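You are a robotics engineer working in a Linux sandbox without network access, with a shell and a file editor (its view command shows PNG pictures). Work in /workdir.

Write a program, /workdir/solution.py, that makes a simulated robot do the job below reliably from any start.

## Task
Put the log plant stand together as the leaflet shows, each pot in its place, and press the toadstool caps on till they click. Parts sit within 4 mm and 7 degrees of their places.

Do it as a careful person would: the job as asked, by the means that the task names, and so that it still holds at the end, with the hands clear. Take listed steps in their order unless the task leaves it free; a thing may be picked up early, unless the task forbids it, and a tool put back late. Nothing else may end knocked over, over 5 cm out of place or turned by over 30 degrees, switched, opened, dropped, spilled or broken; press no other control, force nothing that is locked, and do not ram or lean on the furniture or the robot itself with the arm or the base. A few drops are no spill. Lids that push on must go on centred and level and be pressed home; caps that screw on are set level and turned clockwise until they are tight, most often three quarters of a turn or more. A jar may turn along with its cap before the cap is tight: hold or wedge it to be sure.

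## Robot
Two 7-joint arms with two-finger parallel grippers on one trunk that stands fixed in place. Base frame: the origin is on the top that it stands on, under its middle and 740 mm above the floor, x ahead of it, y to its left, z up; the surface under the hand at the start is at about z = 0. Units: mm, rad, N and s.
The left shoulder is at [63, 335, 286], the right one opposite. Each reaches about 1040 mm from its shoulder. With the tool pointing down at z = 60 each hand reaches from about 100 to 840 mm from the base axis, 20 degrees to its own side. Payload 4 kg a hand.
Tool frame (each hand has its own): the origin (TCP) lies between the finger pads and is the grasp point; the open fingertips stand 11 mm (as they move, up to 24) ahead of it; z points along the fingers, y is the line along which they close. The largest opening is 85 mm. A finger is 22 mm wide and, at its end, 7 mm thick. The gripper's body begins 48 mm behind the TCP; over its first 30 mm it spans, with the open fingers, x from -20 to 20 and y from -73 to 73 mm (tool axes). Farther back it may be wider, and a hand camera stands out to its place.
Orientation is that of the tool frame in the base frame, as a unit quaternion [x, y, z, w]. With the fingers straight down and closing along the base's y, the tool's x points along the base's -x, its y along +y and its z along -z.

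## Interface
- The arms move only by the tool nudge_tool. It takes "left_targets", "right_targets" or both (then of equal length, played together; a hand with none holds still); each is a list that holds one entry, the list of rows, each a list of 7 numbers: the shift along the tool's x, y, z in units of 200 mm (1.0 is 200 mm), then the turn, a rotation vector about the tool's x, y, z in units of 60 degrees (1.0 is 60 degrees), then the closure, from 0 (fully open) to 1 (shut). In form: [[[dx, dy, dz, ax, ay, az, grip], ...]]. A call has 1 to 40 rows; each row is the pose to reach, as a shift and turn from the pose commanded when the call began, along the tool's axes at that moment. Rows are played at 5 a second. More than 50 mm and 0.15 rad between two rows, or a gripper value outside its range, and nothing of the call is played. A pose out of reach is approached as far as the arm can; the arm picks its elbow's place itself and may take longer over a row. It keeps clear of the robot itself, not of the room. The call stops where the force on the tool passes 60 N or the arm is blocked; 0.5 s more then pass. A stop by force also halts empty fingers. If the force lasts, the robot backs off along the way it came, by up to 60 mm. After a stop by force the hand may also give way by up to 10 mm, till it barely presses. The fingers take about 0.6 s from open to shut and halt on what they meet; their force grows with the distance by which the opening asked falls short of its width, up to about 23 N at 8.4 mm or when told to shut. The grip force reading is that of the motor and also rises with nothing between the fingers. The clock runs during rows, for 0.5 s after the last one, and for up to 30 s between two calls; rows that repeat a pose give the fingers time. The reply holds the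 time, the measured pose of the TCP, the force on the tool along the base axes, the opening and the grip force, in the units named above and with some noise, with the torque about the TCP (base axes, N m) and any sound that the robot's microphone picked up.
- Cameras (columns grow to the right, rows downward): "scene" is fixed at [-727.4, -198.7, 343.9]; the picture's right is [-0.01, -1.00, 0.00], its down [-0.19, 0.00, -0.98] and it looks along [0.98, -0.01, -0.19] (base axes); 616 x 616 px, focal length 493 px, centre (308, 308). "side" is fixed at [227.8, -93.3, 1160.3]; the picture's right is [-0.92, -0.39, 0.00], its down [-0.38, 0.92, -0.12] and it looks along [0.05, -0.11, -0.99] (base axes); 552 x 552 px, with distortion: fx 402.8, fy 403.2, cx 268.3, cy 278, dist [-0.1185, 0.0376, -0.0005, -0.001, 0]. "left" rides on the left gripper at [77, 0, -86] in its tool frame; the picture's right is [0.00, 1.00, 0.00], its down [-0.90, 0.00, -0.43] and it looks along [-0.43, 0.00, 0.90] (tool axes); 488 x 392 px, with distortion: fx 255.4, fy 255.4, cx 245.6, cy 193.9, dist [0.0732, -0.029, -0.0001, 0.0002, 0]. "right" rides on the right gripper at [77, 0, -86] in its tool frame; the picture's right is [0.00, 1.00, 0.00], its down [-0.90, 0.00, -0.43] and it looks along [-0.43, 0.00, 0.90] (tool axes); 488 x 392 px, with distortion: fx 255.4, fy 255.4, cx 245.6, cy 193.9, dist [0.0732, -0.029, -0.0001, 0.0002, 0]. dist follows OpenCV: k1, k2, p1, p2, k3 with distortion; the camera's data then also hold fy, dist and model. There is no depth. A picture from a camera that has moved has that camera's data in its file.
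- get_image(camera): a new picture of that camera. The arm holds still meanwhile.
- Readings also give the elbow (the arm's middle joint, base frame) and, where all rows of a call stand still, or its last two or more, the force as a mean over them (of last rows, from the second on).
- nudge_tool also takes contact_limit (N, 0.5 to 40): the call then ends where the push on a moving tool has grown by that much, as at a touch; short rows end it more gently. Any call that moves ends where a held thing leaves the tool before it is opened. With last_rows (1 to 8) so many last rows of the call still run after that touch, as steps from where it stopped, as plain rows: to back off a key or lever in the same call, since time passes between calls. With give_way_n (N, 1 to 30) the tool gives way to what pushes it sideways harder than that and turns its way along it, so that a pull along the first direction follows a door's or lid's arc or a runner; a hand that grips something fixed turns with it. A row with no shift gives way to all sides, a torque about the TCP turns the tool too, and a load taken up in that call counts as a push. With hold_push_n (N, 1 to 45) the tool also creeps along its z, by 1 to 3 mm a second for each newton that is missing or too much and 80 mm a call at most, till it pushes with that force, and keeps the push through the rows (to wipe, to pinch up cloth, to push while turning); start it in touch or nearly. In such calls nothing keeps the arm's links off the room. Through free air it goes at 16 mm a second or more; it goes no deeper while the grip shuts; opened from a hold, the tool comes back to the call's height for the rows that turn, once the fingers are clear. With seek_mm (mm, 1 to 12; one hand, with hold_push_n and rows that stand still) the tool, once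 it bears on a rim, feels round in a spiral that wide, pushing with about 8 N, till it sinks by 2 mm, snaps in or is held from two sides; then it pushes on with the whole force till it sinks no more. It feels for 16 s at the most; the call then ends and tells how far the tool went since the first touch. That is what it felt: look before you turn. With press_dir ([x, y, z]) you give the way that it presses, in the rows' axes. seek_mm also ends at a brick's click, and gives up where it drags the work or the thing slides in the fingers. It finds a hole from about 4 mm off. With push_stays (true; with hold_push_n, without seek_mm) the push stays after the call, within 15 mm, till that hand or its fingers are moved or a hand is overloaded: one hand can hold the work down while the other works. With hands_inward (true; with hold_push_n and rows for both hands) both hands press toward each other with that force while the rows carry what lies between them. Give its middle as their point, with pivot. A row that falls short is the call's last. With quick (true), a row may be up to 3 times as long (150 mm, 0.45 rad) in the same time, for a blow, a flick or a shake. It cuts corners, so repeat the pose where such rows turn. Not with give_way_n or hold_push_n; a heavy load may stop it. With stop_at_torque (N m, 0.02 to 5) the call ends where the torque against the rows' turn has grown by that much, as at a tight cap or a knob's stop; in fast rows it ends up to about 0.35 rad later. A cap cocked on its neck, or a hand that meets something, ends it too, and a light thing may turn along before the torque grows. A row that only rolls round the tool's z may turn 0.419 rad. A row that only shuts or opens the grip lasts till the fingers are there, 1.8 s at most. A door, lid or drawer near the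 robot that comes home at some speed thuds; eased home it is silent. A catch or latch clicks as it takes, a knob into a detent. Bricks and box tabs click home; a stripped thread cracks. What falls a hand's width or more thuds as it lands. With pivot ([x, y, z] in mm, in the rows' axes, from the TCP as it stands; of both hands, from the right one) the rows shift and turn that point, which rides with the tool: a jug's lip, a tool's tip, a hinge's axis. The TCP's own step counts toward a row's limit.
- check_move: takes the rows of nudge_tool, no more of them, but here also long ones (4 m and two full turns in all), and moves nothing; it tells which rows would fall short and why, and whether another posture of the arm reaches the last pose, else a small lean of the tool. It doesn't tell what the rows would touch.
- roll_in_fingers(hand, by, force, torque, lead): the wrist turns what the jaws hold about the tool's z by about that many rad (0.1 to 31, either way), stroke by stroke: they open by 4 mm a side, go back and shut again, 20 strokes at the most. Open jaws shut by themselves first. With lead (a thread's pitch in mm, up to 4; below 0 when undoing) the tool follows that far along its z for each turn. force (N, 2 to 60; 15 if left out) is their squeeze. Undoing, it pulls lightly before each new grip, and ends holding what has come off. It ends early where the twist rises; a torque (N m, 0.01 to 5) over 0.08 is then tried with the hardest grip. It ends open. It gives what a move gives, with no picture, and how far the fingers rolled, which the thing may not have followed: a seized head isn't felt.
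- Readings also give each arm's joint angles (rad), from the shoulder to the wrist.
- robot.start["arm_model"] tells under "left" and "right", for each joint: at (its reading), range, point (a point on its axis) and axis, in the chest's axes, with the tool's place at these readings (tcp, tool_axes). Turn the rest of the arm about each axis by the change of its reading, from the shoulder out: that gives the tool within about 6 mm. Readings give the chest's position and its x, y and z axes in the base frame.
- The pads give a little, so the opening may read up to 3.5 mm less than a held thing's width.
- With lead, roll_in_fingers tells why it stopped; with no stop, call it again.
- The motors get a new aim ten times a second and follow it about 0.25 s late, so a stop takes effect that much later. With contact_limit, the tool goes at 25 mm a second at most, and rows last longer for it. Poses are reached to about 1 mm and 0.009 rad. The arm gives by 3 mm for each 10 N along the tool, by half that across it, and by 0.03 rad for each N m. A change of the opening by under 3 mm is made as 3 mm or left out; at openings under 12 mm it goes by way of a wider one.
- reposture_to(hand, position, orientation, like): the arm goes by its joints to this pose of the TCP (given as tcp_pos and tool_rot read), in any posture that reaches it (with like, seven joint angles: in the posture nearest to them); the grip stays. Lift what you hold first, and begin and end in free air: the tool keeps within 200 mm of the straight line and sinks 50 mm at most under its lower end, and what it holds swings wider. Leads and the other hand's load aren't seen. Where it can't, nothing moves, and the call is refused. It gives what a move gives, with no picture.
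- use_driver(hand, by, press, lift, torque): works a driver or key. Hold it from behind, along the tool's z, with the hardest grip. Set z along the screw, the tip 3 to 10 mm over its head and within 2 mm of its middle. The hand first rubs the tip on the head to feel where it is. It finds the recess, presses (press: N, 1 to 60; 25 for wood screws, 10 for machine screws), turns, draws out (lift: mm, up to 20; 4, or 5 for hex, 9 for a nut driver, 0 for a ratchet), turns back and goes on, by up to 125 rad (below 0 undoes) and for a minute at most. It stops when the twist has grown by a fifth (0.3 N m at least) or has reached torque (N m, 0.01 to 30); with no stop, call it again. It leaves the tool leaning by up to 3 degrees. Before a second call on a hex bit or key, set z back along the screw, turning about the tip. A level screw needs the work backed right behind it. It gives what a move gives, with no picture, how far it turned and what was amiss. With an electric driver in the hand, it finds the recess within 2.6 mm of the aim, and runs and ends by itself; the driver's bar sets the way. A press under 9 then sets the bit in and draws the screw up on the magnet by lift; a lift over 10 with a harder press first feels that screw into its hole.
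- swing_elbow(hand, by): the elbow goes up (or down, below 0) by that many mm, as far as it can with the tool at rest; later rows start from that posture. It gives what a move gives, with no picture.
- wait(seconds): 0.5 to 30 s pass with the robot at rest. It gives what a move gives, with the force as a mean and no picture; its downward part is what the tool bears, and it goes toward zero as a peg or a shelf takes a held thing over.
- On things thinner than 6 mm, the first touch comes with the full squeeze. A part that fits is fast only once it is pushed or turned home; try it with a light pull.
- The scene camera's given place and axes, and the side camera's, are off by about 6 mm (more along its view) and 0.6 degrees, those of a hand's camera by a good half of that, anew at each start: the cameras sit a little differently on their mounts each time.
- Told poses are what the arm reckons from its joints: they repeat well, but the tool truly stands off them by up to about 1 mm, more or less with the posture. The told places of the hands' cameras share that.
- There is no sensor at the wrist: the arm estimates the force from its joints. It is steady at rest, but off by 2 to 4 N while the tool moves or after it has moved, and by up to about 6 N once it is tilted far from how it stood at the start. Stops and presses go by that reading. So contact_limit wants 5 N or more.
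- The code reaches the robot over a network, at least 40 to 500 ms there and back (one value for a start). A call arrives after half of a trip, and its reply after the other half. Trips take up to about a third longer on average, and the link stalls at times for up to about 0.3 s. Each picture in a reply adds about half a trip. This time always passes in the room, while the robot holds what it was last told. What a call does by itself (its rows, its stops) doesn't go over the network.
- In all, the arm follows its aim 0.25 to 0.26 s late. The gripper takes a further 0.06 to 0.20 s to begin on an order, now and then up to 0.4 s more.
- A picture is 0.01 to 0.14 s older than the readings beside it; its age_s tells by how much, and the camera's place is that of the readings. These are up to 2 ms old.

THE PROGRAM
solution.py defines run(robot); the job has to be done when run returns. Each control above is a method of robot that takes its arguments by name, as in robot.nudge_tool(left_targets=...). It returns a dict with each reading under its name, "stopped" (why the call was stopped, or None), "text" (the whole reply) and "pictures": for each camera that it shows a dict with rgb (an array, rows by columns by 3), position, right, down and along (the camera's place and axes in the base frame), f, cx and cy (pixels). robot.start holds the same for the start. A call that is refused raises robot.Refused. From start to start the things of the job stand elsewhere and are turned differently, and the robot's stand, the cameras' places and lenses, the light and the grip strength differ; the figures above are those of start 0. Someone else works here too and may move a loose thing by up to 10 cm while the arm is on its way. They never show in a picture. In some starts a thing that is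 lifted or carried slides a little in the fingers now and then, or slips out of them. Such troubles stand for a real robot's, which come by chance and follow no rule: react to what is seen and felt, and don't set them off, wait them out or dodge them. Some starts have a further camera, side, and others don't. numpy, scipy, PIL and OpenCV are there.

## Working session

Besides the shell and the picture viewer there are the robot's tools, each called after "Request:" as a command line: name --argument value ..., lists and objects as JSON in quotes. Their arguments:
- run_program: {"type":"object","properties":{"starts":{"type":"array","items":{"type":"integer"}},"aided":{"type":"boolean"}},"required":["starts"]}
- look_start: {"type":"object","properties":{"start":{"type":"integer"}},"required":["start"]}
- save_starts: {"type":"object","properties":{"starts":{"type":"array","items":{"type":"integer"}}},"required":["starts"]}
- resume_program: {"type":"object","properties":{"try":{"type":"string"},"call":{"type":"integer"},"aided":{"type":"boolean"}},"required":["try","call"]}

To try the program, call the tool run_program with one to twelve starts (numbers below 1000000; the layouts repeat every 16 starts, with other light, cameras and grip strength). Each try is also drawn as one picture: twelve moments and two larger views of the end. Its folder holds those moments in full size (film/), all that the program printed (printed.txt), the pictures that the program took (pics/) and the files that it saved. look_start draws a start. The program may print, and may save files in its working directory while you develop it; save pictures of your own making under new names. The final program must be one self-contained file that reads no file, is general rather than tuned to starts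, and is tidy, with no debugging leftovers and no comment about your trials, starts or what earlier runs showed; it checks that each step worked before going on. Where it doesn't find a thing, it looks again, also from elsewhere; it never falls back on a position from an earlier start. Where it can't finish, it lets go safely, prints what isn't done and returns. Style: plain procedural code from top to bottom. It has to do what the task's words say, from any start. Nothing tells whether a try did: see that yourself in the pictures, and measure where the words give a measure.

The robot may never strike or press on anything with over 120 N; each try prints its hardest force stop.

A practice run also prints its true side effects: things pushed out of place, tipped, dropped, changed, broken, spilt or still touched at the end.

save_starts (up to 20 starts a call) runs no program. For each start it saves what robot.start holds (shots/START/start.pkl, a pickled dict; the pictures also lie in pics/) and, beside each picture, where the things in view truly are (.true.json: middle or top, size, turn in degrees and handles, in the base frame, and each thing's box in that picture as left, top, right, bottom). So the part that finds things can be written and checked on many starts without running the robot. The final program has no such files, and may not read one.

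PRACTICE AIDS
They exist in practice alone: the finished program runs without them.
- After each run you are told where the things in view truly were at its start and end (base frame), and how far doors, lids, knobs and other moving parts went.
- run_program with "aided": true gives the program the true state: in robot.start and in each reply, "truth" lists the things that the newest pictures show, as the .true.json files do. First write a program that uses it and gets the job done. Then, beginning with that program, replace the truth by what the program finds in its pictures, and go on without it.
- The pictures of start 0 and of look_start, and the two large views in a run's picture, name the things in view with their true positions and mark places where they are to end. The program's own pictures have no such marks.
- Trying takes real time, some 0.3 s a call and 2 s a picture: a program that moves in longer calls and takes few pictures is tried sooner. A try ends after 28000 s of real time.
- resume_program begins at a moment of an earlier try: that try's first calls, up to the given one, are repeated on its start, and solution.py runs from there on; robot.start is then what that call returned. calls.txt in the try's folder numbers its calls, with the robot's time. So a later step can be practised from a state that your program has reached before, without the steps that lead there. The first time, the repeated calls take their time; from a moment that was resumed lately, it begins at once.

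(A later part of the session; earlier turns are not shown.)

```bash
cd /workdir; cat src/p5_stock.py
```

```text
# ---------------------------------------------------------------- taking stock

def table_cells(job, pitch, half_width, front):
    return on_table(job.wall, np.mgrid[-half_width:half_width:pitch, front:-30:pitch].reshape(2, -1).T)


def seat_of(job, step):
    _, peg, height = STEPS[step]
    return on_table(job.slab, PEGS[peg], height)


def survey(job, scatter):
    """Views of the whole table top; with scatter (mm), from new places and sides."""
    views = []
    for spot in SURVEY_SPOTS:
        yaws = YAWS[:12] + job.random.uniform(0, 2 * np.pi) if scatter else YAWS
        for spread in (scatter, scatter + 70):
            arm = bring_camera(job, job.arms.values(), on_table(job.wall, job.random.normal(spot, spread)), tool_down(yaws), 380)
            if arm is not None:
                views.append(look(job, arm.hand))
                break
    return views


def look_round(job, arms, spot, height, tilt=0.0):
    """Views of a spot from three sides."""
    views, first = [], job.random.uniform(0, 2 * np.pi)
    for side in range(3):
        yaws = first + np.radians(120 * side + np.arange(-45, 46, 15))
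        for higher, lean in ((0, tilt), (45, tilt), (45, 0.0), (100, 0.0)):
            arm = bring_camera(job, arms, spot, tool_down(yaws, lean), height + higher)
            if arm is not None:
                views.append(look(job, arm.hand))
                break
    return views


def find_leaflet(job):
    """Finds the leaflet, and by it roughly the wall. The hands turn their cameras round till it shows."""
    for attempt in range(5):
        views = [look(job, camera) for camera in job.robot.start["pictures"] if attempt or camera != "side"]
        job.leaflet = search_leaflet(job, views, (450, 0, -np.pi / 2), (350, 600, np.pi / 2), 20000 * (1 + attempt))
        if job.leaflet is not None:
            job.wall = np.append(on_table(job.leaflet, (0, 120))[:2], job.leaflet[2])
            return
        for arm in job.arms.values():
            rolled = np.append(arm.q[:6], (arm.q[6] + 3.8) % 5.2 - 2.6)
            run_path(job, arm, [rolled])
    raise Setback("the leaflet is not to be seen")


def balance_colours(job, views):
    for hand, arm in job.arms.items():
        own = [view for view in views if view.hand == hand]
        if own:
            arm.white = table_colour(own)
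        for view in own:
            develop(view, arm.white)


def calibrate(job, views, height):
    """Adds views of the slab by each hand to these, and finds from them how the cameras sit on the hands."""
    earlier = len(views)
    for arm in job.arms.values():
        views += look_round(job, [arm], on_table(job.slab, (0, 0), SLAB_TOP), height)
    balance_colours(job, views)
    fit = fit_slab(job, views, job.slab, 6, calibrate=True)
    if np.any((fit.counts > 40)[earlier:] & (fit.shares < 0.4)[earlier:]):
        raise Setback("the views of the slab disagree")
    job.slab = fit.pose
    for arm, mount in zip(job.arms.values(), fit.mounts):
        arm.mount = mount


def get_bearings(job):
    """Finds the room, the slab and the parts, and calibrates the hands' cameras."""
    if job.leaflet is None:
        find_leaflet(job)
    views = survey(job, 60 * (job.unease > 0))
    balance_colours(job, views)
    leaflet = search_leaflet(job, views, job.leaflet, (25, 25, 0.1), 300)
    job.leaflet = job.leaflet if leaflet is None else leaflet
    job.wall, job.wall_doubt = find_wall(job, views), 0.01
    job.slab = search_slab(job, views, on_table(job.wall, (0, -420))[:2], 450)
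    if job.slab is None:
        raise Setback("the slab is not to be seen")
    calibrate(job, views, 300)
    find_loose_parts(job, views)
    calibrate(job, views, 170)


def track_slab(job, views, doubt):
    """Brings the slab's pose, and that of the parts on it, up to date; tells how far it has gone."""
    fit = fit_slab(job, views, job.slab, doubt)
    if fit.counts.sum() < 15:
        return 0.0
    if fit.shares @ fit.counts < 0.45 * fit.counts.sum():
        rough = search_slab(job, views, job.slab[:2], 130 + 40 * job.unease)
        fit = None if rough is None else fit_slab(job, views, rough, 5)
        if fit is None or fit.shares @ fit.counts < max(0.6 * fit.counts.sum(), 45):
            raise Setback("the slab is not where it was")
    gone = np.linalg.norm(on_table(fit.pose, list(PEGS.values())) - on_table(job.slab, list(PEGS.values())), axis=1).max()
    job.slab = fit.pose
    for part in job.parts:
        if part.step is not None:
            part.foot = seat_of(job, part.step)
    return gone


def is_there(fit):
    return fit.edges > 0.32 and fit.colours > -0.55


def is_seated(job, part, views):
    """Whether the views leave no doubt that the part is on its seat, or don't show that seat."""
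    snug = refit(job, part, views, on_the_flat(1))
    askew = refit(job, part, views, ANY_WAY)
    off = np.linalg.norm(askew.foot - part.foot) > 4 or askew.axis[2] < np.cos(np.radians(7))
    # A stalk takes on the slab's tint, so only its outline tells.
    there = snug.edges > 0.18 if part.kind == "stalk" else is_there(snug)
    return not snug.seen or (there and not (off and snug.seen > 1.5 and askew.merit > snug.merit + 0.25))


def stack_on(job, peg):
    return sorted((part for part in job.parts if part.step is not None and STEPS[part.step][1] == peg), key=lambda part: part.step)


def forget(job, part):
    job.parts = [other for other in job.parts if other is not part]


def missing_kinds(job):
    known = [part.kind for part in job.parts] + [arm.held.kind for arm in job.arms.values() if arm.held is not None]
    return [kind for kind in SHAPES if known.count(kind) < sum(step[0] == kind for step in STEPS)]


def open_steps(job):
    """For each peg, the first step that is not done."""
    done = [part.step for part in job.parts]
    left = [[step for step, (_, on, _) in enumerate(STEPS) if on == peg and step not in done] for peg in PEGS]
    return sorted(steps[0] for steps in left if steps)


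def candidates(job, views, fallen):
    """Fits of the missing parts to the views: standing on the table, or with fallen anywhere and in any pose."""
    cells = table_cells(job, 5, 720 if fallen else 540, -780)
    masks = [mask_of(job, view) for view in views]
    if not fallen:
        cells = cells[to_slab(job, cells) > 0]
        for view, mask in zip(views, masks):
            blot(view, mask, np.vstack([on_table(job.slab, slab_outline()[0] * 1.08, z) for z in (0, SLAB_TOP)]))
    fits = []
    for kind in missing_kinds(job):
        places = likely_places(job, kind, views, masks, cells, rest_axes(kind) if fallen else [UP])
        fits += [refit(job, part, views, resting_freedom(part, 4)) for part in places[:24 if fallen else 6]]
        if fallen:
            fits += [refit(job, make_part(kind, seat_of(job, step)), views, ANY_WAY) for step in open_steps(job)]
    return sorted((fit for fit in fits if sureness(fit) > 0.4 and fit.edges > 0.15), key=lambda fit: -fit.merit)


def is_near(point, spots):
    return any(np.linalg.norm((point - spot)[:2]) < 50 for spot in spots)


def search_parts(job, views, visited):
    """Notes the missing parts that the views show beyond doubt, and gives the likeliest places of the others.

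    A part that doesn't stand on the table counts only near a spot that was visited for a close look."""
    hunches = []
    for fallen in (True, False) if visited else (False, True):
        for fit in candidates(job, views, fallen) if missing_kinds(job) else ():
            shape = SHAPES[fit.kind]
            taken = any(to_part(middle_of(fit), part) < min(shape["radius"], shape["height"] / 2) - 9 for part in job.parts)
            if taken or fit.kind not in missing_kinds(job):
                continue
            close = is_near(middle_of(fit), visited)
            fit = best_pose(job, fit, views) if close or not fallen else fit
            sure = fit.edges > 0.3 and sureness(fit) > (1 if fit.seen > 1.5 else 1.2)
            if sure and (close and fit.seen > 1.5 or not fallen and fit.axis[2] == 1):
                job.parts.append(fit)
            elif not close:
                hunches.append(fit)
    hunches.sort(key=lambda fit: np.linalg.norm(fit.foot[:2] - job.slab[:2]) / 2000 - fit.edges * min(fit.seen, 2) ** 0.5)
    return [middle_of(fit) for fit in hunches if fit.kind in missing_kinds(job)]


def least_seen(job, views, visited):
    """The middle of the patch of table that these views show worst; patches near the slab count for more."""
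    cells = table_cells(job, 40, 720, -780) + 15 * UP
    cells = cells[(to_room(job, cells) > 0) & (to_robot(job, cells) > 0) & [not is_near(cell, visited) for cell in cells]]
    seen = sum(pick(mask_of(job, view), project(view, cells)) * (330 / np.linalg.norm(cells - view.eye, axis=1)) ** 2 for view in views)
    need = np.exp(-seen - np.linalg.norm(cells[:, :2] - job.slab[:2], axis=1) / 200)
    return cells[np.argmax(np.exp(-np.linalg.norm(cells[:, None] - cells, axis=-1) / 60) @ need)]


def find_loose_parts(job, views):
    """Finds the loose parts in these views; for those that don't show, looks closer and from elsewhere."""
    job.parts, visited = [part for part in job.parts if part.step is not None], []
    hunches = search_parts(job, views, visited)
    while missing_kinds(job) and len(visited) < 9:
        job.floor = max(45, *(SHAPES[kind]["height"] + 11 for kind in missing_kinds(job)))
        visited.append(hunches[0] if hunches and len(visited) % 3 < 2 else least_seen(job, views, visited))
        views = views + look_round(job, job.arms.values(), visited[-1], 225 + visited[-1][2], tilt=-0.3)
        hunches = search_parts(job, views, visited)
    job.floor = 45
    for part in job.parts:
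        for step in open_steps(job) if part.step is None else ():
            seated = make_part(STEPS[step][0], seat_of(job, step), UP, step)
            if seated.kind == part.kind and np.linalg.norm(seated.foot - part.foot) < 3 and part.axis[2] > 0.995:
                part.foot, part.axis, part.step = seated.foot, UP, step


def take_stock(job):
    """Looks at the slab and at what is on it and, if the hands are free, finds all loose parts anew."""
    views = look_round(job, job.arms.values(), on_table(job.slab, (0, 0), 70), 340, tilt=-0.3)
    if not views:
        raise Setback("no camera gets to the slab")
    track_slab(job, views, 3)
    for peg in PEGS:
        for part in reversed(stack_on(job, peg)):
            if is_seated(job, part, views):
                break
            forget(job, part)
    if open_steps(job) and all(arm.held is None for arm in job.arms.values()):
        find_loose_parts(job, views + survey(job, 60 * (job.unease > 1)))
```

```bash
cd /workdir; cat dev/spy.py; grep -n "seat 7 right" -A60 runs/015_start47/printed.txt | head -150 | cut -c1-220
```

```text
# ================================================================ development wrapper
import pickle,time,traceback,sys
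KIND={'toadstool stalk':'stalk','toadstool cap':'cap','log saucer':'saucer'}
LOG=[]; REP=[]; G=SimpleNamespace(job=None,stage='',keep=False)
np.set_printoptions(linewidth=220,suppress=True,precision=2)
class Spy:
    def __init__(s,robot): s.r=robot; s.start=robot.start; s.Refused=robot.Refused; s.last=robot.start; s.truth=robot.start.get('truth'); s.n=0
    def __getattr__(s,name):
        f=getattr(s.r,name)
        def call(**kw):
            s.n+=1
            try: r=f(**kw)
            except s.Refused as e:
                if 'like' in kw: REP.append(dict(kw,n=s.n,q0=s.last[kw['hand']+'_joint angles'],q1=None,other=s.last[HANDS[kw['hand']=='left']+'_joint angles'],gap=s.last[kw['hand']+'_finger_gap'],why=str(e)))
                print('REFUSED',s.n,name,e,np.round(kw.get('like',[]),2)); raise
            if 'like' in kw: REP.append(dict(kw,n=s.n,q0=s.last[kw['hand']+'_joint angles'],q1=r[kw['hand']+'_joint angles'],other=s.last[HANDS[kw['hand']=='left']+'_joint angles'],gap=s.last[kw['hand']+'_finger_gap'],why=r['stopped'],dt=r['time_s']-s.last['time_s']))
            if 'truth' in r: s.truth=r['truth']
            if 'time_s' in r:
                s.last=r
                h=kw.get('hand') or ('left' if 'left_targets' in kw else 'right')
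                extra=[l for l in r['text'].split('\n') if not l.startswith(('stopped','time_s','left_','right_','chest','left joints','right joints'))]
                opt={k:v for k,v in kw.items() if k not in('left_targets','right_targets','hand','position','orientation','like','press_dir')}
                dq=np.abs(np.array(kw['like'])-r[h+'_joint angles']).max().round(2) if 'like' in kw else ''
                print('   ',s.n,name[:5],h[0],r['time_s'],r[h+'_tcp_pos'],'F',r[h+'_ft_force'],'gap',r[h+'_finger_gap'],r[h+'_finger_force'],dq,opt or '',extra or '','STOP '+r['stopped'].replace('the force on the tool changed by as much as was asked','contact')[:90].split('; the commanded')[0] if r['stopped'] else '')
            elif name=='get_image':
                j=G.job; cam=kw['camera']
                if 'heard' in r['text']: print('HEARD IN PICTURE',r['text'])
                state=None if j is None else pickle.dumps(dict(parts=j.parts,slab=j.slab,leaflet=j.leaflet,wall=j.wall,arms={h:dict(mount=a.mount,white=a.white,held=a.held) for h,a in j.arms.items()}))
                p=dict(r['pictures'][cam]); p.pop('rgb') if not G.keep else None
                LOG.append(dict(n=s.n,sum=int(r['pictures'][cam]['rgb'].sum()),pic=p,cam=cam,tag=G.stage,state=state,read={k:v for k,v in s.last.items() if k not in('pictures','truth','arm_model')},truth=r.get('truth')))
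            return r
        return call
def true_of(kind,middle):
    T=[t for t in G.job.robot.truth or [] if KIND.get(t['name'],t['name'])==kind]
    if not T: return ''
    t=min(T,key=lambda t:np.linalg.norm(np.array(t['centre'])-middle))
    return 'err %s tilt %s'%((middle-t['centre']).round(1),t['tilt'])
def say_part(p):
    s='%s mid %s tilt %.0f'%(p.kind,middle_of(p).round(0),np.degrees(np.arccos(np.clip(p.axis[2],-1,1))))
    if hasattr(p,'merit'): s+=' e%.2f c%.2f s%.1f'%(p.edges,p.colours,p.seen)
    return s+' '+true_of(p.kind,middle_of(p))
def hook(name,before=None,after=None,stage=False):
    f=globals()[name]
    def g(*a,**k):
        old=G.stage
        if stage: G.stage=name
        if before: before(*a,**k)
        t=time.process_time()
        try: r=f(*a,**k)
        finally: G.stage=old
        if after: after(r,time.process_time()-t,*a,**k)
        return r
    globals()[name]=g
def slab_err(pose):
    for t in G.job.robot.truth or []:
        if 'slab' in t['name']:
            d=(pose-[*t['centre'][:2],np.radians(t['yaw'])])*[1,1,57.3]; d[2]=(d[2]+180)%360-180; return d.round(1)
def set_job(job): G.job=job
hook('advance',before=set_job)
for nm in ('get_bearings','take_stock','set_down','press','survey','look_round','find_leaflet','recover'): hook(nm,before=lambda *a,nm=nm,**k:print('>>',nm,'pic',len(LOG)),stage=True)
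hook('fetch',before=lambda job,step:print('>> fetch',step,STEPS[step],'pic',len(LOG)),stage=True)
hook('seat',before=lambda job,arm:print('>> seat',arm.errand,arm.hand,'pic',len(LOG)),stage=True)
hook('go_over',after=lambda w,t,job,ways,*a:print('  way',len(ways),None if w is None else (w.arm.hand,'tilt',round(float(np.degrees(righting_tilt(UP@w.tool)[0]))),'cost',round(float(w.cost),1),'lift',int(w.lift)),'cpu %.1f'%t))
hook('plan_grips',after=lambda r,t,*a:print('  plan_grips',len(r),'cpu %.1f'%t))
hook('fit_slab',after=lambda f,t,*a,**k:print('  slab',f.pose.round(2),'err',slab_err(f.pose),'n',f.counts.astype(int),'sh',f.shares,'cpu %.1f'%t,*(['\n    strains',f.strains.round(1),'mounts',(f.mounts/[1,1,1,.003,.003,.003]).round(1).tolist()] if k.get('calibrate') else [])))
hook('search_flat',after=lambda r,t,*a:print('  search_flat',r[0].round(2),round(float(r[1]),2),'cpu %.1f'%t))
hook('candidates',after=lambda r,t,job,views,fallen:print('  candidates fallen' if fallen else '  candidates',len(views),'cpu %.1f'%t,*['\n      '+say_part(p) for p in r[:(8 if fallen else 17)]]))
hook('search_parts',after=lambda r,t,job,views,vis:print('  FOUND cpu %.1f missing'%t,missing_kinds(job),'visited',np.round(vis[-1:]),'hunches',np.round(r[:3]).tolist(),*['\n      '+say_part(p) for p in job.parts if p.step is None and p.axis[2]<0.99]))
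hook('is_seated',after=lambda r,t,job,part,views:print('  is_seated',r,say_part(part)))
hook('sight',after=lambda r,t,job,arm,part:None if r else print('  SIGHT changed',say_part(part)))
hook('best_pose',after=lambda r,t,job,part,views:print('    best moved',(middle_of(r)-middle_of(part)).round(1),say_part(r)) if len(views)==1 or r.axis[2]<1 else None)
_fit=fit_part
def fit_part(job,part,views,masks,freedom,*a):
    r=_fit(job,part,views,masks,freedom,*a)
    if sys._getframe(1).f_code.co_name =='fit_held' or sys._getframe(2).f_code.co_name=='is_seated': print('    fit',len(freedom),'moved',(middle_of(r)-middle_of(part)).round(1),say_part(r))
    return r
_run=run
def run(robot):
    t=time.time(); c=time.process_time()
    try: _run(Spy(robot))
    except Exception: print('CRASH',traceback.format_exc())
    import resource; print('REAL %.0f CPU %.0f pics %d MB %d'%(time.time()-t,time.process_time()-c,len(LOG),resource.getrusage(0).ru_maxrss/1024))
    pickle.dump(LOG,open('log.pkl','wb')); pickle.dump(REP,open('rep.pkl','wb')); print('\n'*3000)
644:>> seat 7 right pic 106
645-    432 repos l 992.1 [125.4, -44.1, 380.3] F [1.6, -0.2, 0.1] gap 49.1 0.1 0.08   
646-    433 repos r 994.9 [275.0, -277.1, 182.4] F [0.1, -1.7, 0.1] gap 57.7 29.1 0.01   
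647-  way 212 ('right', 'tilt', 15, 'cost', 1.5, 'lift', 90) cpu 0.1
648-    fit 1 moved [ 0.   0.  -0.1] saucer mid [ 272. -278.  168.] tilt 0 e0.86 c0.63 s1.0 err [ 0.7 -0.   0.1] tilt 0
649-    fit 3 moved [ 0.5  0.1 -0.2] saucer mid [ 272. -278.  168.] tilt 3 e0.87 c0.65 s1.0 err [1.2 0.1 0. ] tilt 0
650-  slab [ 248.74 -239.61    0.66] err [ 0.7  0.4 -0.4] n [69] sh [0.96] cpu 0.0
651-    435 nudge r 996.7 [275.0, -275.8, 123.4] F [-2.3, 0.3, 29.1] gap 57.3 28.5    
652-Setback: the right hand did not get where it was sent
653->> recover pic 107
654-    436 wait r 999.5 [275.1, -275.7, 123.4] F [-2.2, 0.7, 29.1] gap 57.3 28.5  {'seconds': 2}  
655-    437 nudge r 1000.8 [275.3, -276.7, 181.5] F [0.4, 2.2, -0.4] gap 57.3 28.4    
656->> take_stock pic 107
657->> look_round pic 107
658-    438 repos r 1002.8 [377.9, -349.7, 268.7] F [0.8, 2.3, 0.9] gap 57.3 28.4 0.01   
659-    439 repos r 1004.7 [417.6, -460.7, 380.4] F [2.6, 0.7, 0.0] gap 57.3 27.9 0.01   
660-    440 repos l 1006.7 [180.4, -127.7, 331.6] F [0.1, -1.7, -0.2] gap 49.1 0.0 0.0   
661-    441 repos l 1008.6 [264.8, -193.2, 280.5] F [1.1, 0.6, 0.2] gap 49.1 0.0 0.0   
662-    443 repos l 1011.2 [258.2, -99.4, 331.6] F [0.0, -1.6, -0.7] gap 49.1 0.1 0.04   
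663-    444 repos l 1013.2 [250.4, 0.7, 379.9] F [1.4, -1.2, -1.2] gap 49.1 0.1 0.08   
664-    445 repos r 1016.2 [373.4, -423.1, 360.0] F [1.1, 1.1, -0.2] gap 57.3 28.0 0.04   
665-    446 repos r 1019.2 [331.6, -387.1, 340.0] F [0.3, -0.6, 0.9] gap 57.3 28.4 0.06   
666-    447 repos r 1022.3 [296.5, -352.8, 319.5] F [1.3, 0.9, 0.1] gap 57.3 28.2 0.09   
667-    448 repos r 1025.4 [271.1, -319.2, 300.2] F [1.3, 1.7, -0.6] gap 57.3 28.6 0.07   
668-    449 repos r 1028.3 [257.7, -287.8, 280.7] F [2.5, 0.2, -0.4] gap 57.3 28.4 0.0   
669-    451 repos r 1031.2 [237.9, -456.6, 333.7] F [1.3, 2.2, 0.7] gap 57.3 28.4 0.01   
670-    452 repos r 1033.3 [105.2, -586.3, 380.4] F [1.6, 0.2, -1.5] gap 57.3 28.4 0.02   
671-    453 repos l 1035.5 [285.7, -207.4, 279.7] F [0.4, -2.0, -0.4] gap 49.1 0.0 0.0   
672-  slab [ 248.84 -239.53    0.65] err [ 0.8  0.5 -0.6] n [ 93 102  93] sh [0.74 0.68 0.76] cpu 0.0
673-    fit 2 moved [-0.7 -0.7  0. ] cap mid [ 196. -313.   73.] tilt 0 e1.26 c0.59 s3.0 err [-0.4  0.5  0. ] tilt 0
674-    fit 5 moved [-0.9 -0.8  0.1] cap mid [ 195. -313.   73.] tilt 2 e1.26 c0.60 s3.0 err [-0.6  0.3  0.1] tilt 0
675-  is_seated True cap mid [ 196. -312.   73.] tilt 0 err [0.3 1.1 0. ] tilt 0
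676-    fit 2 moved [-0.6  0.3  0. ] cap mid [ 331. -231.   73.] tilt 0 e1.29 c0.65 s3.0 err [ 0.7 -0.3  0. ] tilt 0
677-    fit 5 moved [-0.3  0.3  0.3] cap mid [ 331. -231.   73.] tilt 4 e1.30 c0.66 s3.0 err [ 1.  -0.2  0.3] tilt 0
678-  is_seated True cap mid [ 331. -232.   73.] tilt 0 err [ 1.3 -0.6  0. ] tilt 0
679-    fit 2 moved [-0.5  0.2  0. ] short log mid [ 272. -277.   52.] tilt 0 e0.72 c0.48 s3.0 err [  61.6 -410.2   26.5] tilt 0
680-    fit 5 moved [-0.4  1.7  0.4] short log mid [ 272. -276.   52.] tilt 5 e0.76 c0.47 s3.0 err [  61.6 -408.7   26.9] tilt 0
681-  is_seated True short log mid [ 272. -277.   52.] tilt 0 err [  62.1 -410.4   26.5] tilt 0
682-    fit 2 moved [-0.3  0.2  0. ] tall log mid [ 190. -236.   86.] tilt 0 e1.34 c0.75 s2.8 err [ 0.6  0.5 -0.5] tilt 0
683-    fit 5 moved [-0.4  0.1 -0.8] tall log mid [ 189. -237.   86.] tilt 0 e1.35 c0.76 s2.8 err [ 0.5  0.4 -1.3] tilt 0
684-  is_seated True tall log mid [ 190. -237.   86.] tilt 0 err [ 0.9  0.3 -0.5] tilt 0
685:>> seat 7 right pic 110
686-    455 repos l 1039.2 [130.7, -106.7, 386.0] F [0.5, -1.4, -1.3] gap 49.1 0.1 0.0   
687-    456 repos l 1041.4 [2.5, 42.9, 426.4] F [1.8, -1.5, -0.2] gap 49.1 0.2 0.04   
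688-    457 repos l 1043.6 [-139.4, 163.0, 380.0] F [-0.7, -0.8, -0.3] gap 49.1 0.1 0.01   
689-    458 repos r 1046.3 [227.8, -481.8, 375.2] F [2.0, -0.6, 0.5] gap 57.3 28.5 0.07   
690-    459 repos r 1049.0 [289.9, -361.3, 305.0] F [3.0, 0.2, 0.5] gap 57.3 28.4 0.02   
691-    460 repos r 1051.5 [273.9, -275.4, 182.2] F [0.6, 1.0, 2.3] gap 57.3 28.5 0.02   
692-  way 212 ('right', 'tilt', 15, 'cost', 1.9, 'lift', 90) cpu 0.3
693-    fit 1 moved [0.  0.  2.7] saucer mid [ 272. -278.  171.] tilt 0 e0.77 c0.80 s1.0 err [ 0.6  1.1 -0.4] tilt 0
694-    fit 3 moved [ 2.2  2.2 -1.9] saucer mid [ 274. -276.  166.] tilt 4 e0.81 c0.83 s1.0 err [ 2.8  3.3 -5. ] tilt 0
695-  slab [ 248.52 -239.32    0.65] err [ 0.5  0.7 -0.5] n [60] sh [0.97] cpu 0.0
696-    462 nudge r 1053.2 [274.4, -274.9, 119.6] F [-1.5, 4.7, 20.5] gap 57.3 28.8    
697-Setback: the right hand did not get where it was sent
698->> recover pic 111
699-    463 wait r 1056.1 [274.4, -274.9, 119.5] F [-1.4, 4.6, 20.2] gap 57.3 28.5  {'seconds': 2}  
700-    464 nudge r 1057.3 [273.6, -275.1, 182.2] F [0.4, 1.9, -1.1] gap 57.3 27.8    
701->> take_stock pic 111
702->> look_round pic 111
703-    465 repos r 1060.1 [269.7, -275.7, 233.4] F [1.2, 1.3, 0.7] gap 57.3 28.8 0.02   
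704-    466 repos r 1062.8 [259.3, -287.2, 280.7] F [0.4, 2.1, -1.8] gap 57.3 27.9 0.06   
705-    468 repos r 1065.9 [274.6, -260.2, 282.5] F [0.7, 0.6, 0.3] gap 57.3 27.9 0.03   
706-    469 repos r 1068.6 [292.1, -217.0, 280.7] F [1.1, 0.6, 1.7] gap 57.3 28.5 0.0   
707-    471 repos r 1071.4 [204.4, -231.2, 275.5] F [1.2, 2.7, -0.8] gap 57.3 28.6 0.1   
708-    472 repos r 1073.9 [207.1, -212.9, 280.4] F [1.2, -0.2, -1.2] gap 57.3 27.5 0.11   
709-  slab [ 248.6  -239.47    0.66] err [ 0.6  0.5 -0.3] n [102 109 108] sh [0.63 0.78 0.86] cpu 0.0
710-    fit 2 moved [-0.7 -0.6  0. ] cap mid [ 196. -313.   73.] tilt 0 e1.28 c0.59 s3.0 err [-0.4  0.4  0. ] tilt 0
711-    fit 5 moved [-1.1 -1.4  0.3] cap mid [ 195. -313.   73.] tilt 7 e1.28 c0.64 s3.0 err [-0.7 -0.4  0.3] tilt 0
712-  is_seated True cap mid [ 196. -312.   73.] tilt 0 err [0.4 1.  0. ] tilt 0
713-    fit 2 moved [-0.8 -0.2  0. ] cap mid [ 330. -231.   73.] tilt 0 e1.30 c0.65 s3.0 err [ 0.2 -0.3  0. ] tilt 0
714-    fit 5 moved [-0.7 -0.1  0.1] cap mid [ 330. -231.   73.] tilt 3 e1.31 c0.65 s3.0 err [ 0.3 -0.2  0.1] tilt 0
715-  is_seated True cap mid [ 331. -231.   73.] tilt 0 err [ 1.  -0.1  0. ] tilt 0
716-    fit 2 moved [-1. -0.  0.] short log mid [ 271. -277.   52.] tilt 0 e0.68 c0.45 s2.9 err [  61.  -410.3   26.5] tilt 0
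717-    fit 5 moved [-1.3  0.1  0. ] short log mid [ 271. -277.   52.] tilt 1 e0.69 c0.45 s2.9 err [  60.7 -410.1   26.5] tilt 0
718-  is_seated True short log mid [ 272. -277.   52.] tilt 0 err [  62.  -410.3   26.5] tilt 0
719-    fit 2 moved [-0.2 -0.   0. ] tall log mid [ 189. -237.   86.] tilt 0 e1.27 c0.79 s2.8 err [ 0.4  0.1 -0.5] tilt 0
720-    fit 5 moved [-0.2 -0.   0.1] tall log mid [ 189. -237.   87.] tilt 0 e1.27 c0.79 s2.8 err [ 0.4  0.1 -0.4] tilt 0
721-  is_seated True tall log mid [ 190. -237.   86.] tilt 0 err [ 0.6  0.1 -0.5] tilt 0
722:>> seat 7 right pic 114
723-    474 repos r 1077.6 [255.0, -243.7, 252.1] F [0.5, 2.6, 0.8] gap 57.3 28.5 0.03   
724-    475 repos r 1080.0 [275.5, -277.0, 179.8] F [0.9, 1.3, 0.9] gap 57.3 28.2 0.0   
725-  way 211 ('right', 'tilt', 15, 'cost', 1.8, 'lift', 90) cpu 0.0
726-    fit 1 moved [0.  0.  5.5] saucer mid [ 272. -277.  174.] tilt 0 e0.90 c0.87 s1.0 err [ 1.1 -0.1 -0.3] tilt 1
727-    fit 3 moved [0.9 0.  4.8] saucer mid [ 273. -277.  173.] tilt 2 e0.89 c0.87 s1.0 err [ 2.  -0.1 -1. ] tilt 1
728-  slab [ 249.11 -239.47    0.66] err [ 1.1  0.5 -0.4] n [69] sh [1.] cpu 0.0
729-    477 nudge r 1081.8 [275.5, -277.2, 117.3] F [-0.5, 0.7, 15.1] gap 57.3 28.3    
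730-Setback: the right hand did not get where it was sent
731->> recover pic 115
732-    478 wait r 1084.6 [275.6, -277.1, 117.3] F [-0.4, -0.4, 15.8] gap 57.3 28.3  {'seconds': 2}  
733-    479 nudge r 1085.8 [275.9, -277.3, 180.1] F [0.5, 0.5, 0.0] gap 57.3 27.1    
734->> take_stock pic 115
735->> look_round pic 115
736-    480 repos r 1088.4 [246.6, -242.1, 240.5] F [2.2, -0.2, -1.2] gap 57.3 27.9 0.01   
737-    481 repos r 1091.0 [204.2, -220.6, 280.6] F [1.5, 0.9, -0.6] gap 57.3 28.0 0.05   
738-    483 repos r 1094.1 [219.3, -219.2, 281.1] F [2.4, 0.0, -1.2] gap 57.3 28.0 0.0   
739-    484 repos r 1096.6 [251.9, -220.7, 281.7] F [-0.6, 2.1, 0.0] gap 57.3 28.3 0.03   
740-    485 repos r 1099.1 [297.5, -233.3, 280.8] F [0.6, 1.9, -0.4] gap 57.3 27.9 0.06   
741-    487 repos r 1101.5 [288.5, -209.6, 280.6] F [-0.2, 0.8, 0.3] gap 57.3 28.0 0.01   
742-  slab [ 249.03 -239.48    0.67] err [1.  0.5 0.1] n [107 111  99] sh [0.76 0.77 0.79] cpu 0.0
743-    fit 2 moved [-0.6 -0.3  0. ] cap mid [ 197. -313.   73.] tilt 0 e1.15 c0.56 s2.9 err [0.7 0.3 0. ] tilt 0
744-    fit 5 moved [-1.   0.2  1.3] cap mid [ 196. -312.   74.] tilt 5 e1.23 c0.59 s2.9 err [0.3 0.7 1.3] tilt 0
745-  is_seated True cap mid [ 197. -312.   73.] tilt 0 err [1.4 0.6 0. ] tilt 0
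746-    fit 2 moved [-0.8 -0.9  0. ] cap mid [ 331. -231.   73.] tilt 0 e1.19 c0.65 s3.0 err [ 0.6 -0.4  0. ] tilt 0
747-    fit 5 moved [-0.9 -1.2  1.4] cap mid [ 331. -232.   74.] tilt 4 e1.25 c0.67 s3.0 err [ 0.5 -0.7  1.4] tilt 0
748-  is_seated True cap mid [ 331. -231.   73.] tilt 0 err [1.4 0.5 0. ] tilt 0
749-    fit 2 moved [-0.8  0.2  0. ] short log mid [ 272. -277.   52.] tilt 0 e0.72 c0.40 s2.8 err [  61.9 -409.9   26.5] tilt 0
750-    fit 5 moved [-1.4 -0.2  3.1] short log mid [ 271. -277.   55.] tilt 4 e0.67 c0.48 s2.8 err [  61.3 -410.3   29.6] tilt 0
751-  is_seated True short log mid [ 273. -277.   52.] tilt 0 err [  62.7 -410.1   26.5] tilt 0
752-    fit 2 moved [0.1 0.7 0. ] tall log mid [ 190. -237.   86.] tilt 0 e1.17 c0.77 s2.6 err [ 1.2  0.3 -0.5] tilt 0
753-    fit 5 moved [0.3 0.7 0. ] tall log mid [ 190. -237.   87.] tilt 1 e1.18 c0.78 s2.6 err [ 1.3  0.3 -0.5] tilt 0
754-  is_seated True tall log mid [ 190. -237.   86.] tilt 0 err [ 1.  -0.3 -0.5] tilt 0
755:>> seat 7 right pic 118
756-    489 repos r 1105.4 [289.4, -227.1, 258.3] F [1.0, 0.9, -0.3] gap 57.3 28.0 0.04   
757-    490 repos r 1107.9 [288.1, -242.3, 236.9] F [0.3, 1.6, 0.3] gap 57.3 28.2 0.03   
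758-    491 repos r 1110.4 [285.8, -256.1, 217.2] F [-0.2, 1.7, -0.7] gap 57.3 28.0 0.02   
759-    492 repos r 1112.9 [281.5, -267.3, 197.6] F [1.3, 2.2, 0.1] gap 57.3 27.6 0.01   
760-    493 repos r 1115.3 [276.2, -275.8, 180.4] F [-2.3, 0.2, 1.2] gap 57.3 28.2 0.0   
761-  way 213 ('right', 'tilt', 15, 'cost', 2.1, 'lift', 90) cpu 0.0
762-    fit 1 moved [0.  0.  1.7] saucer mid [ 273. -277.  176.] tilt 0 e0.89 c0.78 s1.0 err [0.9 0.2 0. ] tilt 0
763-    fit 3 moved [0.5 0.1 1.5] saucer mid [ 273. -277.  176.] tilt 2 e0.90 c0.79 s1.0 err [ 1.4  0.4 -0.1] tilt 0
764-  slab [ 249.08 -239.29    0.66] err [ 1.1  0.7 -0.2] n [67] sh [0.97] cpu 0.0
765-    495 nudge r 1117.1 [275.7, -276.3, 116.1] F [-3.0, 1.1, 12.3] gap 57.3 28.4    
766-    fit 1 moved [0.  0.  1.4] saucer mid [ 272. -277.  113.] tilt 1 e0.80 c0.75 s1.0 err [ 1.4 -0.3  0.1] tilt 0
767-    fit 3 moved [0.7 0.2 1. ] saucer mid [ 273. -277.  113.] tilt 2 e0.82 c0.77 s1.0 err [ 2.1 -0.1 -0.3] tilt 0
768-  slab [ 249.48 -239.26    0.65] err [ 1.5  0.7 -0.5] n [59] sh [1.] cpu 0.0
769-    497 nudge r 1118.8 [275.9, -276.2, 116.0] F [-3.8, 0.3, 14.0] gap 57.3 28.0    
770-    498 nudge r 1120.0 [275.9, -276.0, 116.0] F [-1.7, 2.2, 4.8] gap 57.3 27.6  {'contact_limit': 6}  STOP stopped in row 2 (right hand): contact
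771-    499 nudge r 1121.7 [276.0, -275.9, 116.0] F [-1.6, 1.6, 5.2] gap 57.3 28.2  {'contact_limit': 14}  STOP stopped in row 4 (right hand): contact
772-    fit 1 moved [0. 0. 0.] saucer mid [ 273. -277.  113.] tilt 0 e0.80 c0.76 s1.0 err [0.7 0.1 0. ] tilt 0
773-    fit 3 moved [ 0.7  0.2 -0.5] saucer mid [ 273. -277.  113.] tilt 2 e0.82 c0.77 s1.0 err [ 1.4  0.3 -0.5] tilt 0
774-    501 nudge r 1139.5 [275.8, -275.9, 115.8] F [-0.8, 1.2, 8.7] gap 57.3 27.8  {'hold_push_n': 10, 'seek_mm': 4} ['the right tool went since the first touch: [-0.3, 0.0, -0.2]'] 
775-    fit 1 moved [ 0.   0.  -0.2] saucer mid [ 273. -277.  113.] tilt 0 e0.82 c0.74 s1.0 err [ 1.5  0.1 -0.4] tilt 0
776-    fit 3 moved [ 0.5  0.1 -0.3] saucer mid [ 273. -277.  113.] tilt 2 e0.83 c0.76 s1.0 err [ 2.   0.2 -0.5] tilt 0
777-Setback: the saucer did not go onto its seat
778->> recover pic 122
779-    503 wait r 1142.9 [275.9, -275.9, 115.8] F [-0.6, 1.3, 8.7] gap 57.3 28.2  {'seconds': 2}  
780-    504 nudge r 1144.1 [275.9, -276.0, 177.7] F [0.8, 0.1, -1.3] gap 57.3 27.2    
781->> take_stock pic 122
782->> look_round pic 122
783-    505 repos r 1146.7 [278.7, -258.3, 201.6] F [0.0, 0.4, -0.5] gap 57.3 27.6 0.0   
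784-    506 repos r 1149.2 [276.9, -237.2, 226.8] F [1.6, 3.1, -0.1] gap 57.3 28.4 0.03   
785-    507 repos r 1151.8 [269.3, -213.7, 253.4] F [1.8, -0.1, 1.4] gap 57.3 28.2 0.03   
786-    508 repos r 1154.3 [255.0, -190.8, 280.5] F [2.5, 0.7, -0.9] gap 57.3 27.9 0.04   
787-    510 repos r 1156.7 [229.7, -194.3, 281.1] F [2.0, 2.8, -0.5] gap 57.3 28.1 0.01   
788-    512 repos r 1159.7 [242.8, -219.4, 275.5] F [0.7, 3.3, 0.8] gap 57.3 27.6 0.03   
789-    513 repos r 1162.1 [262.0, -241.5, 276.0] F [1.9, 1.8, -0.3] gap 57.3 27.5 0.05   
790-    514 repos r 1164.6 [288.9, -268.9, 280.2] F [-1.2, 3.3, 0.8] gap 57.3 27.8 0.06   
791-  slab [ 248.59 -239.71    0.65] err [ 0.6  0.3 -0.5] n [ 93 101 106] sh [0.83 0.86 0.65] cpu 0.0
792-    fit 2 moved [-1.  -0.8  0. ] cap mid [ 195. -313.   73.] tilt 0 e1.35 c0.65 s2.3 err [-0.8  0.1  0. ] tilt 0
793-    fit 5 moved [-1.4 -1.1 -0.3] cap mid [ 195. -313.   73.] tilt 2 e1.35 c0.67 s2.3 err [-1.3 -0.2 -0.3] tilt 0
```

```bash
cd /workdir; grep -nE "^(==|--|>>|[a-z_]+ [0-9])" runs/015_start38/printed.txt | cut -c1-200 | head -120
```

```text
1:>> get_bearings pic 0
2:>> find_leaflet pic 0
4:>> survey pic 3
19:>> look_round pic 8
28:>> look_round pic 11
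62:>> look_round pic 14
75:>> look_round pic 17
87:>> look_round pic 20
104:>> look_round pic 23
120:>> look_round pic 26
126:>> look_round pic 27
143:>> look_round pic 30
150:>> look_round pic 32
161:>> look_round pic 35
178:>> look_round pic 38
190:>> look_round pic 41
205:>> fetch 0 ('stalk', 'left', 27) pic 44
223:>> seat 0 left pic 48
247:>> fetch 1 ('stalk', 'right', 27) pic 52
263:>> seat 1 left pic 56
290:>> fetch 2 ('cap', 'left', 63) pic 61
309:>> seat 2 left pic 65
331:>> press pic 69
347:>> fetch 4 ('short log', 'short', 27) pic 70
365:>> seat 4 left pic 74
388:>> fetch 5 ('medium log', 'medium', 27) pic 78
405:>> seat 5 left pic 82
429:>> fetch 6 ('tall log', 'tall', 27) pic 86
446:>> seat 6 left pic 90
468:>> fetch 7 ('saucer', 'short', 67) pic 94
486:>> seat 7 right pic 98
510:>> fetch 8 ('saucer', 'medium', 102) pic 102
527:>> seat 8 right pic 106
548:>> fetch 9 ('saucer', 'tall', 137) pic 110
565:>> seat 9 right pic 114
587:>> fetch 10 ('blue pot', 'short', 81) pic 118
605:>> seat 10 right pic 122
627:>> fetch 11 ('white pot', 'medium', 116) pic 126
645:>> seat 11 right pic 130
667:>> fetch 12 ('orange pot', 'tall', 151) pic 134
684:>> seat 12 right pic 138
705:>> take_stock pic 142
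706:>> look_round pic 142
733:>> survey pic 145
747:>> fetch 3 ('cap', 'right', 63) pic 152
773:>> set_down pic 156
785:>> fetch 3 ('cap', 'right', 63) pic 158
803:>> set_down pic 162
813:>> fetch 3 ('cap', 'right', 63) pic 164
831:>> set_down pic 168
841:>> fetch 3 ('cap', 'right', 63) pic 170
859:>> set_down pic 174
869:>> fetch 3 ('cap', 'right', 63) pic 176
887:>> set_down pic 180
897:>> fetch 3 ('cap', 'right', 63) pic 182
915:>> set_down pic 186
925:>> fetch 3 ('cap', 'right', 63) pic 188
943:>> set_down pic 192
953:>> fetch 3 ('cap', 'right', 63) pic 194
971:>> set_down pic 198
981:>> fetch 3 ('cap', 'right', 63) pic 200
999:>> set_down pic 204
1009:>> fetch 3 ('cap', 'right', 63) pic 206
1027:>> set_down pic 210
1037:>> fetch 3 ('cap', 'right', 63) pic 212
1055:>> set_down pic 216
1065:>> fetch 3 ('cap', 'right', 63) pic 218
1083:>> set_down pic 222
1093:>> fetch 3 ('cap', 'right', 63) pic 224
1111:>> set_down pic 228
1121:>> fetch 3 ('cap', 'right', 63) pic 230
1139:>> set_down pic 234
1149:>> take_stock pic 236
1150:>> look_round pic 236
1176:>> survey pic 239
```

```bash
cd /workdir; sed -n 1,215p runs/015_start38/printed.txt | grep -v "repos" | cut -c1-200
```

```text
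>> get_bearings pic 0
>> find_leaflet pic 0
  search_flat [506.92 -45.66  -0.76] 0.78 cpu 3.3
>> survey pic 3
  search_flat [500.17 -47.82  -0.79] 0.57 cpu 1.0
  search_flat [584.43  36.39  -0.79] 103.14 cpu 0.5
  search_flat [ 286.23 -283.91   -2.49] 136.26 cpu 0.2
>> look_round pic 8
>> look_round pic 11
  slab [ 288.46 -276.4    -2.42] err [-0.5 -0.4  0.4] n [144  86  99  23  69 144 144 144 144 131 144] sh [0.96 0.88 0.89 0.91 0.83 1.   0.99 0.99 0.98 0.91 0.88] cpu 0.4 
    strains [0.6 0.5 0.5 0.6 0.2 0.4 0.5 0.5 0.5 0.2 0.3] mounts [[3.0, 2.1, -2.0, 2.5, -1.0, 1.0], [-2.8, 2.3, 0.6, 1.3, -0.8, 0.4]]
  candidates 11 cpu 2.1 
      tall log mid [ 238. -120.   59.] tilt 0 e1.53 c0.71 s2.8 err [ 0.5 -0.8 -0.5] tilt 0 
      saucer mid [ 464. -377.   11.] tilt 0 e1.16 c0.87 s2.8 err [-0.8 -0.6 -0. ] tilt 0 
      saucer mid [ 345. -489.   11.] tilt 0 e1.15 c0.81 s2.9 err [-0.2 -0.5 -0. ] tilt 0 
      short log mid [ 67. -89.  25.] tilt 0 e1.20 c0.74 s1.9 err [ 0.5  0.1 -0.5] tilt 0 
      cap mid [ 146. -181.   10.] tilt 0 e1.33 c0.53 s2.9 err [-0.4  0.5 -0. ] tilt 0 
      saucer mid [ 588. -585.   11.] tilt 0 e0.98 c0.85 s2.8 err [-0.6  0.3 -0. ] tilt 0 
      stalk mid [344. -86.  22.] tilt 0 e0.86 c0.76 s3.0 err [-0.2 -0.5 -0. ] tilt 0 
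      stalk mid [344. -86.  22.] tilt 0 e0.86 c0.76 s3.0 err [-0.3 -0.7 -0. ] tilt 0 
      medium log mid [214.  51.  42.] tilt 0 e1.14 c0.48 s1.9 err [ 0.3 -1.6 -0. ] tilt 0 
      stalk mid [344. -85.  22.] tilt 0 e0.85 c0.77 s3.0 err [-0.2 -0.3 -0. ] tilt 0 
      tall log mid [214.  53.  59.] tilt 0 e1.16 c0.45 s1.4 err [-23.8 171.7  -0.5] tilt 0 
      short log mid [214.  53.  25.] tilt 0 e0.96 c0.63 s2.0 err [147.1 141.7  -0.5] tilt 0 
      medium log mid [ 238. -119.   42.] tilt 0 e1.12 c0.42 s3.0 err [  24.4 -172.3   -0. ] tilt 0 
      tall log mid [215.  50.  59.] tilt 0 e1.11 c0.42 s1.4 err [-23.2 169.3  -0.5] tilt 0 
      orange pot mid [ 510. -284.   25.] tilt 0 e0.96 c0.45 s2.5 err [ 0.8 -0.9 -0. ] tilt 0 
      short log mid [209.  74.  25.] tilt 0 e0.74 c0.55 s2.0 err [141.7 162.9  -0.5] tilt 0 
      blue pot mid [ 576. -396.   25.] tilt 0 e0.90 c0.34 s3.0 err [-0.3 -0.8 -0. ] tilt 0
  candidates fallen 11 cpu 0.7
  FOUND cpu 5.9 missing ['cap'] visited [] hunches []
>> look_round pic 14
  candidates fallen 14 cpu 0.8
  candidates 14 cpu 0.1
  FOUND cpu 0.9 missing ['cap'] visited [[457. -91.  15.]] hunches []
>> look_round pic 17
  candidates fallen 17 cpu 0.8
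  candidates 17 cpu 0.1
  FOUND cpu 0.9 missing ['cap'] visited [[372.  -6.  15.]] hunches []
>> look_round pic 20
  candidates fallen 20 cpu 1.0
  candidates 20 cpu 0.1
  FOUND cpu 1.1 missing ['cap'] visited [[ 541. -176.   15.]] hunches []
>> look_round pic 23
  candidates fallen 23 cpu 1.0
  candidates 23 cpu 0.1
  FOUND cpu 1.2 missing ['cap'] visited [[513. -91.  15.]] hunches []
>> look_round pic 26
  candidates fallen 24 cpu 1.0
  candidates 24 cpu 0.2
  FOUND cpu 1.2 missing ['cap'] visited [[457.  23.  15.]] hunches []
>> look_round pic 27
  candidates fallen 27 cpu 1.0
  candidates 27 cpu 0.2
  FOUND cpu 1.2 missing ['cap'] visited [[ 598. -176.   15.]] hunches []
>> look_round pic 30
  candidates fallen 29 cpu 1.2
  candidates 29 cpu 0.2
  FOUND cpu 1.3 missing ['cap'] visited [[  32. -457.   15.]] hunches []
>> look_round pic 32
  candidates fallen 32 cpu 1.3
  candidates 32 cpu 0.2 
      cap mid [ 95. 138.  10.] tilt 0 e0.83 c-0.15 s2.5 err [ 1.8 -4.8 -0. ] tilt 0
  FOUND cpu 1.7 missing ['cap'] visited [[ 258. -627.   15.]] hunches [[95.0, 139.0, 10.0]]
>> look_round pic 35
  candidates fallen 35 cpu 1.3
  candidates 35 cpu 0.2 
      cap mid [ 95. 138.  10.] tilt 0 e0.83 c-0.15 s2.5 err [ 1.8 -4.9 -0. ] tilt 0
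  FOUND cpu 1.7 missing ['cap'] visited [[372.  51.  15.]] hunches [[95.0, 139.0, 10.0]]
>> look_round pic 38
>> look_round pic 41
  slab [ 288.46 -276.33   -2.42] err [-0.5 -0.3  0.4] n [144  86  99  23  69 144 144 144 144 131 144  89  90  92  92  89  89] sh [0.96 0.6  0.83 0.91 0.8  1.   0.99 0.99 0.99 0.92 0.9  0.99 0.99 0.99 
    strains [0.3 0.6 0.6 0.4 0.2 0.5 0.4 0.7 0.4 0.5 0.3 0.4 0.3 0.3 0.7 0.3 0.4] mounts [[1.6, 1.5, -2.0, 1.8, 0.2, 0.9], [-3.8, 1.4, 0.5, 0.5, -0.3, 0.7]]
>> fetch 0 ('stalk', 'left', 27) pic 44
  way 0 None cpu 0.0
  way 0 None cpu 0.0
  way 0 None cpu 0.0
  way 0 None cpu 0.0
  plan_grips 1168 cpu 0.6
    176 nudge l 369.6 [350.8, 85.9, 380.1] F [-1.3, -0.1, 0.3] gap 35.6 0.1    
  way 1168 ('left', 'tilt', 0, 'cost', 3.5, 'lift', 90) cpu 0.0
    best moved [-0.  -0.2  0. ] stalk mid [183. -28.  22.] tilt 0 e0.54 c0.86 s1.0 err [-0.2 -0.1 -0. ] tilt 0
```

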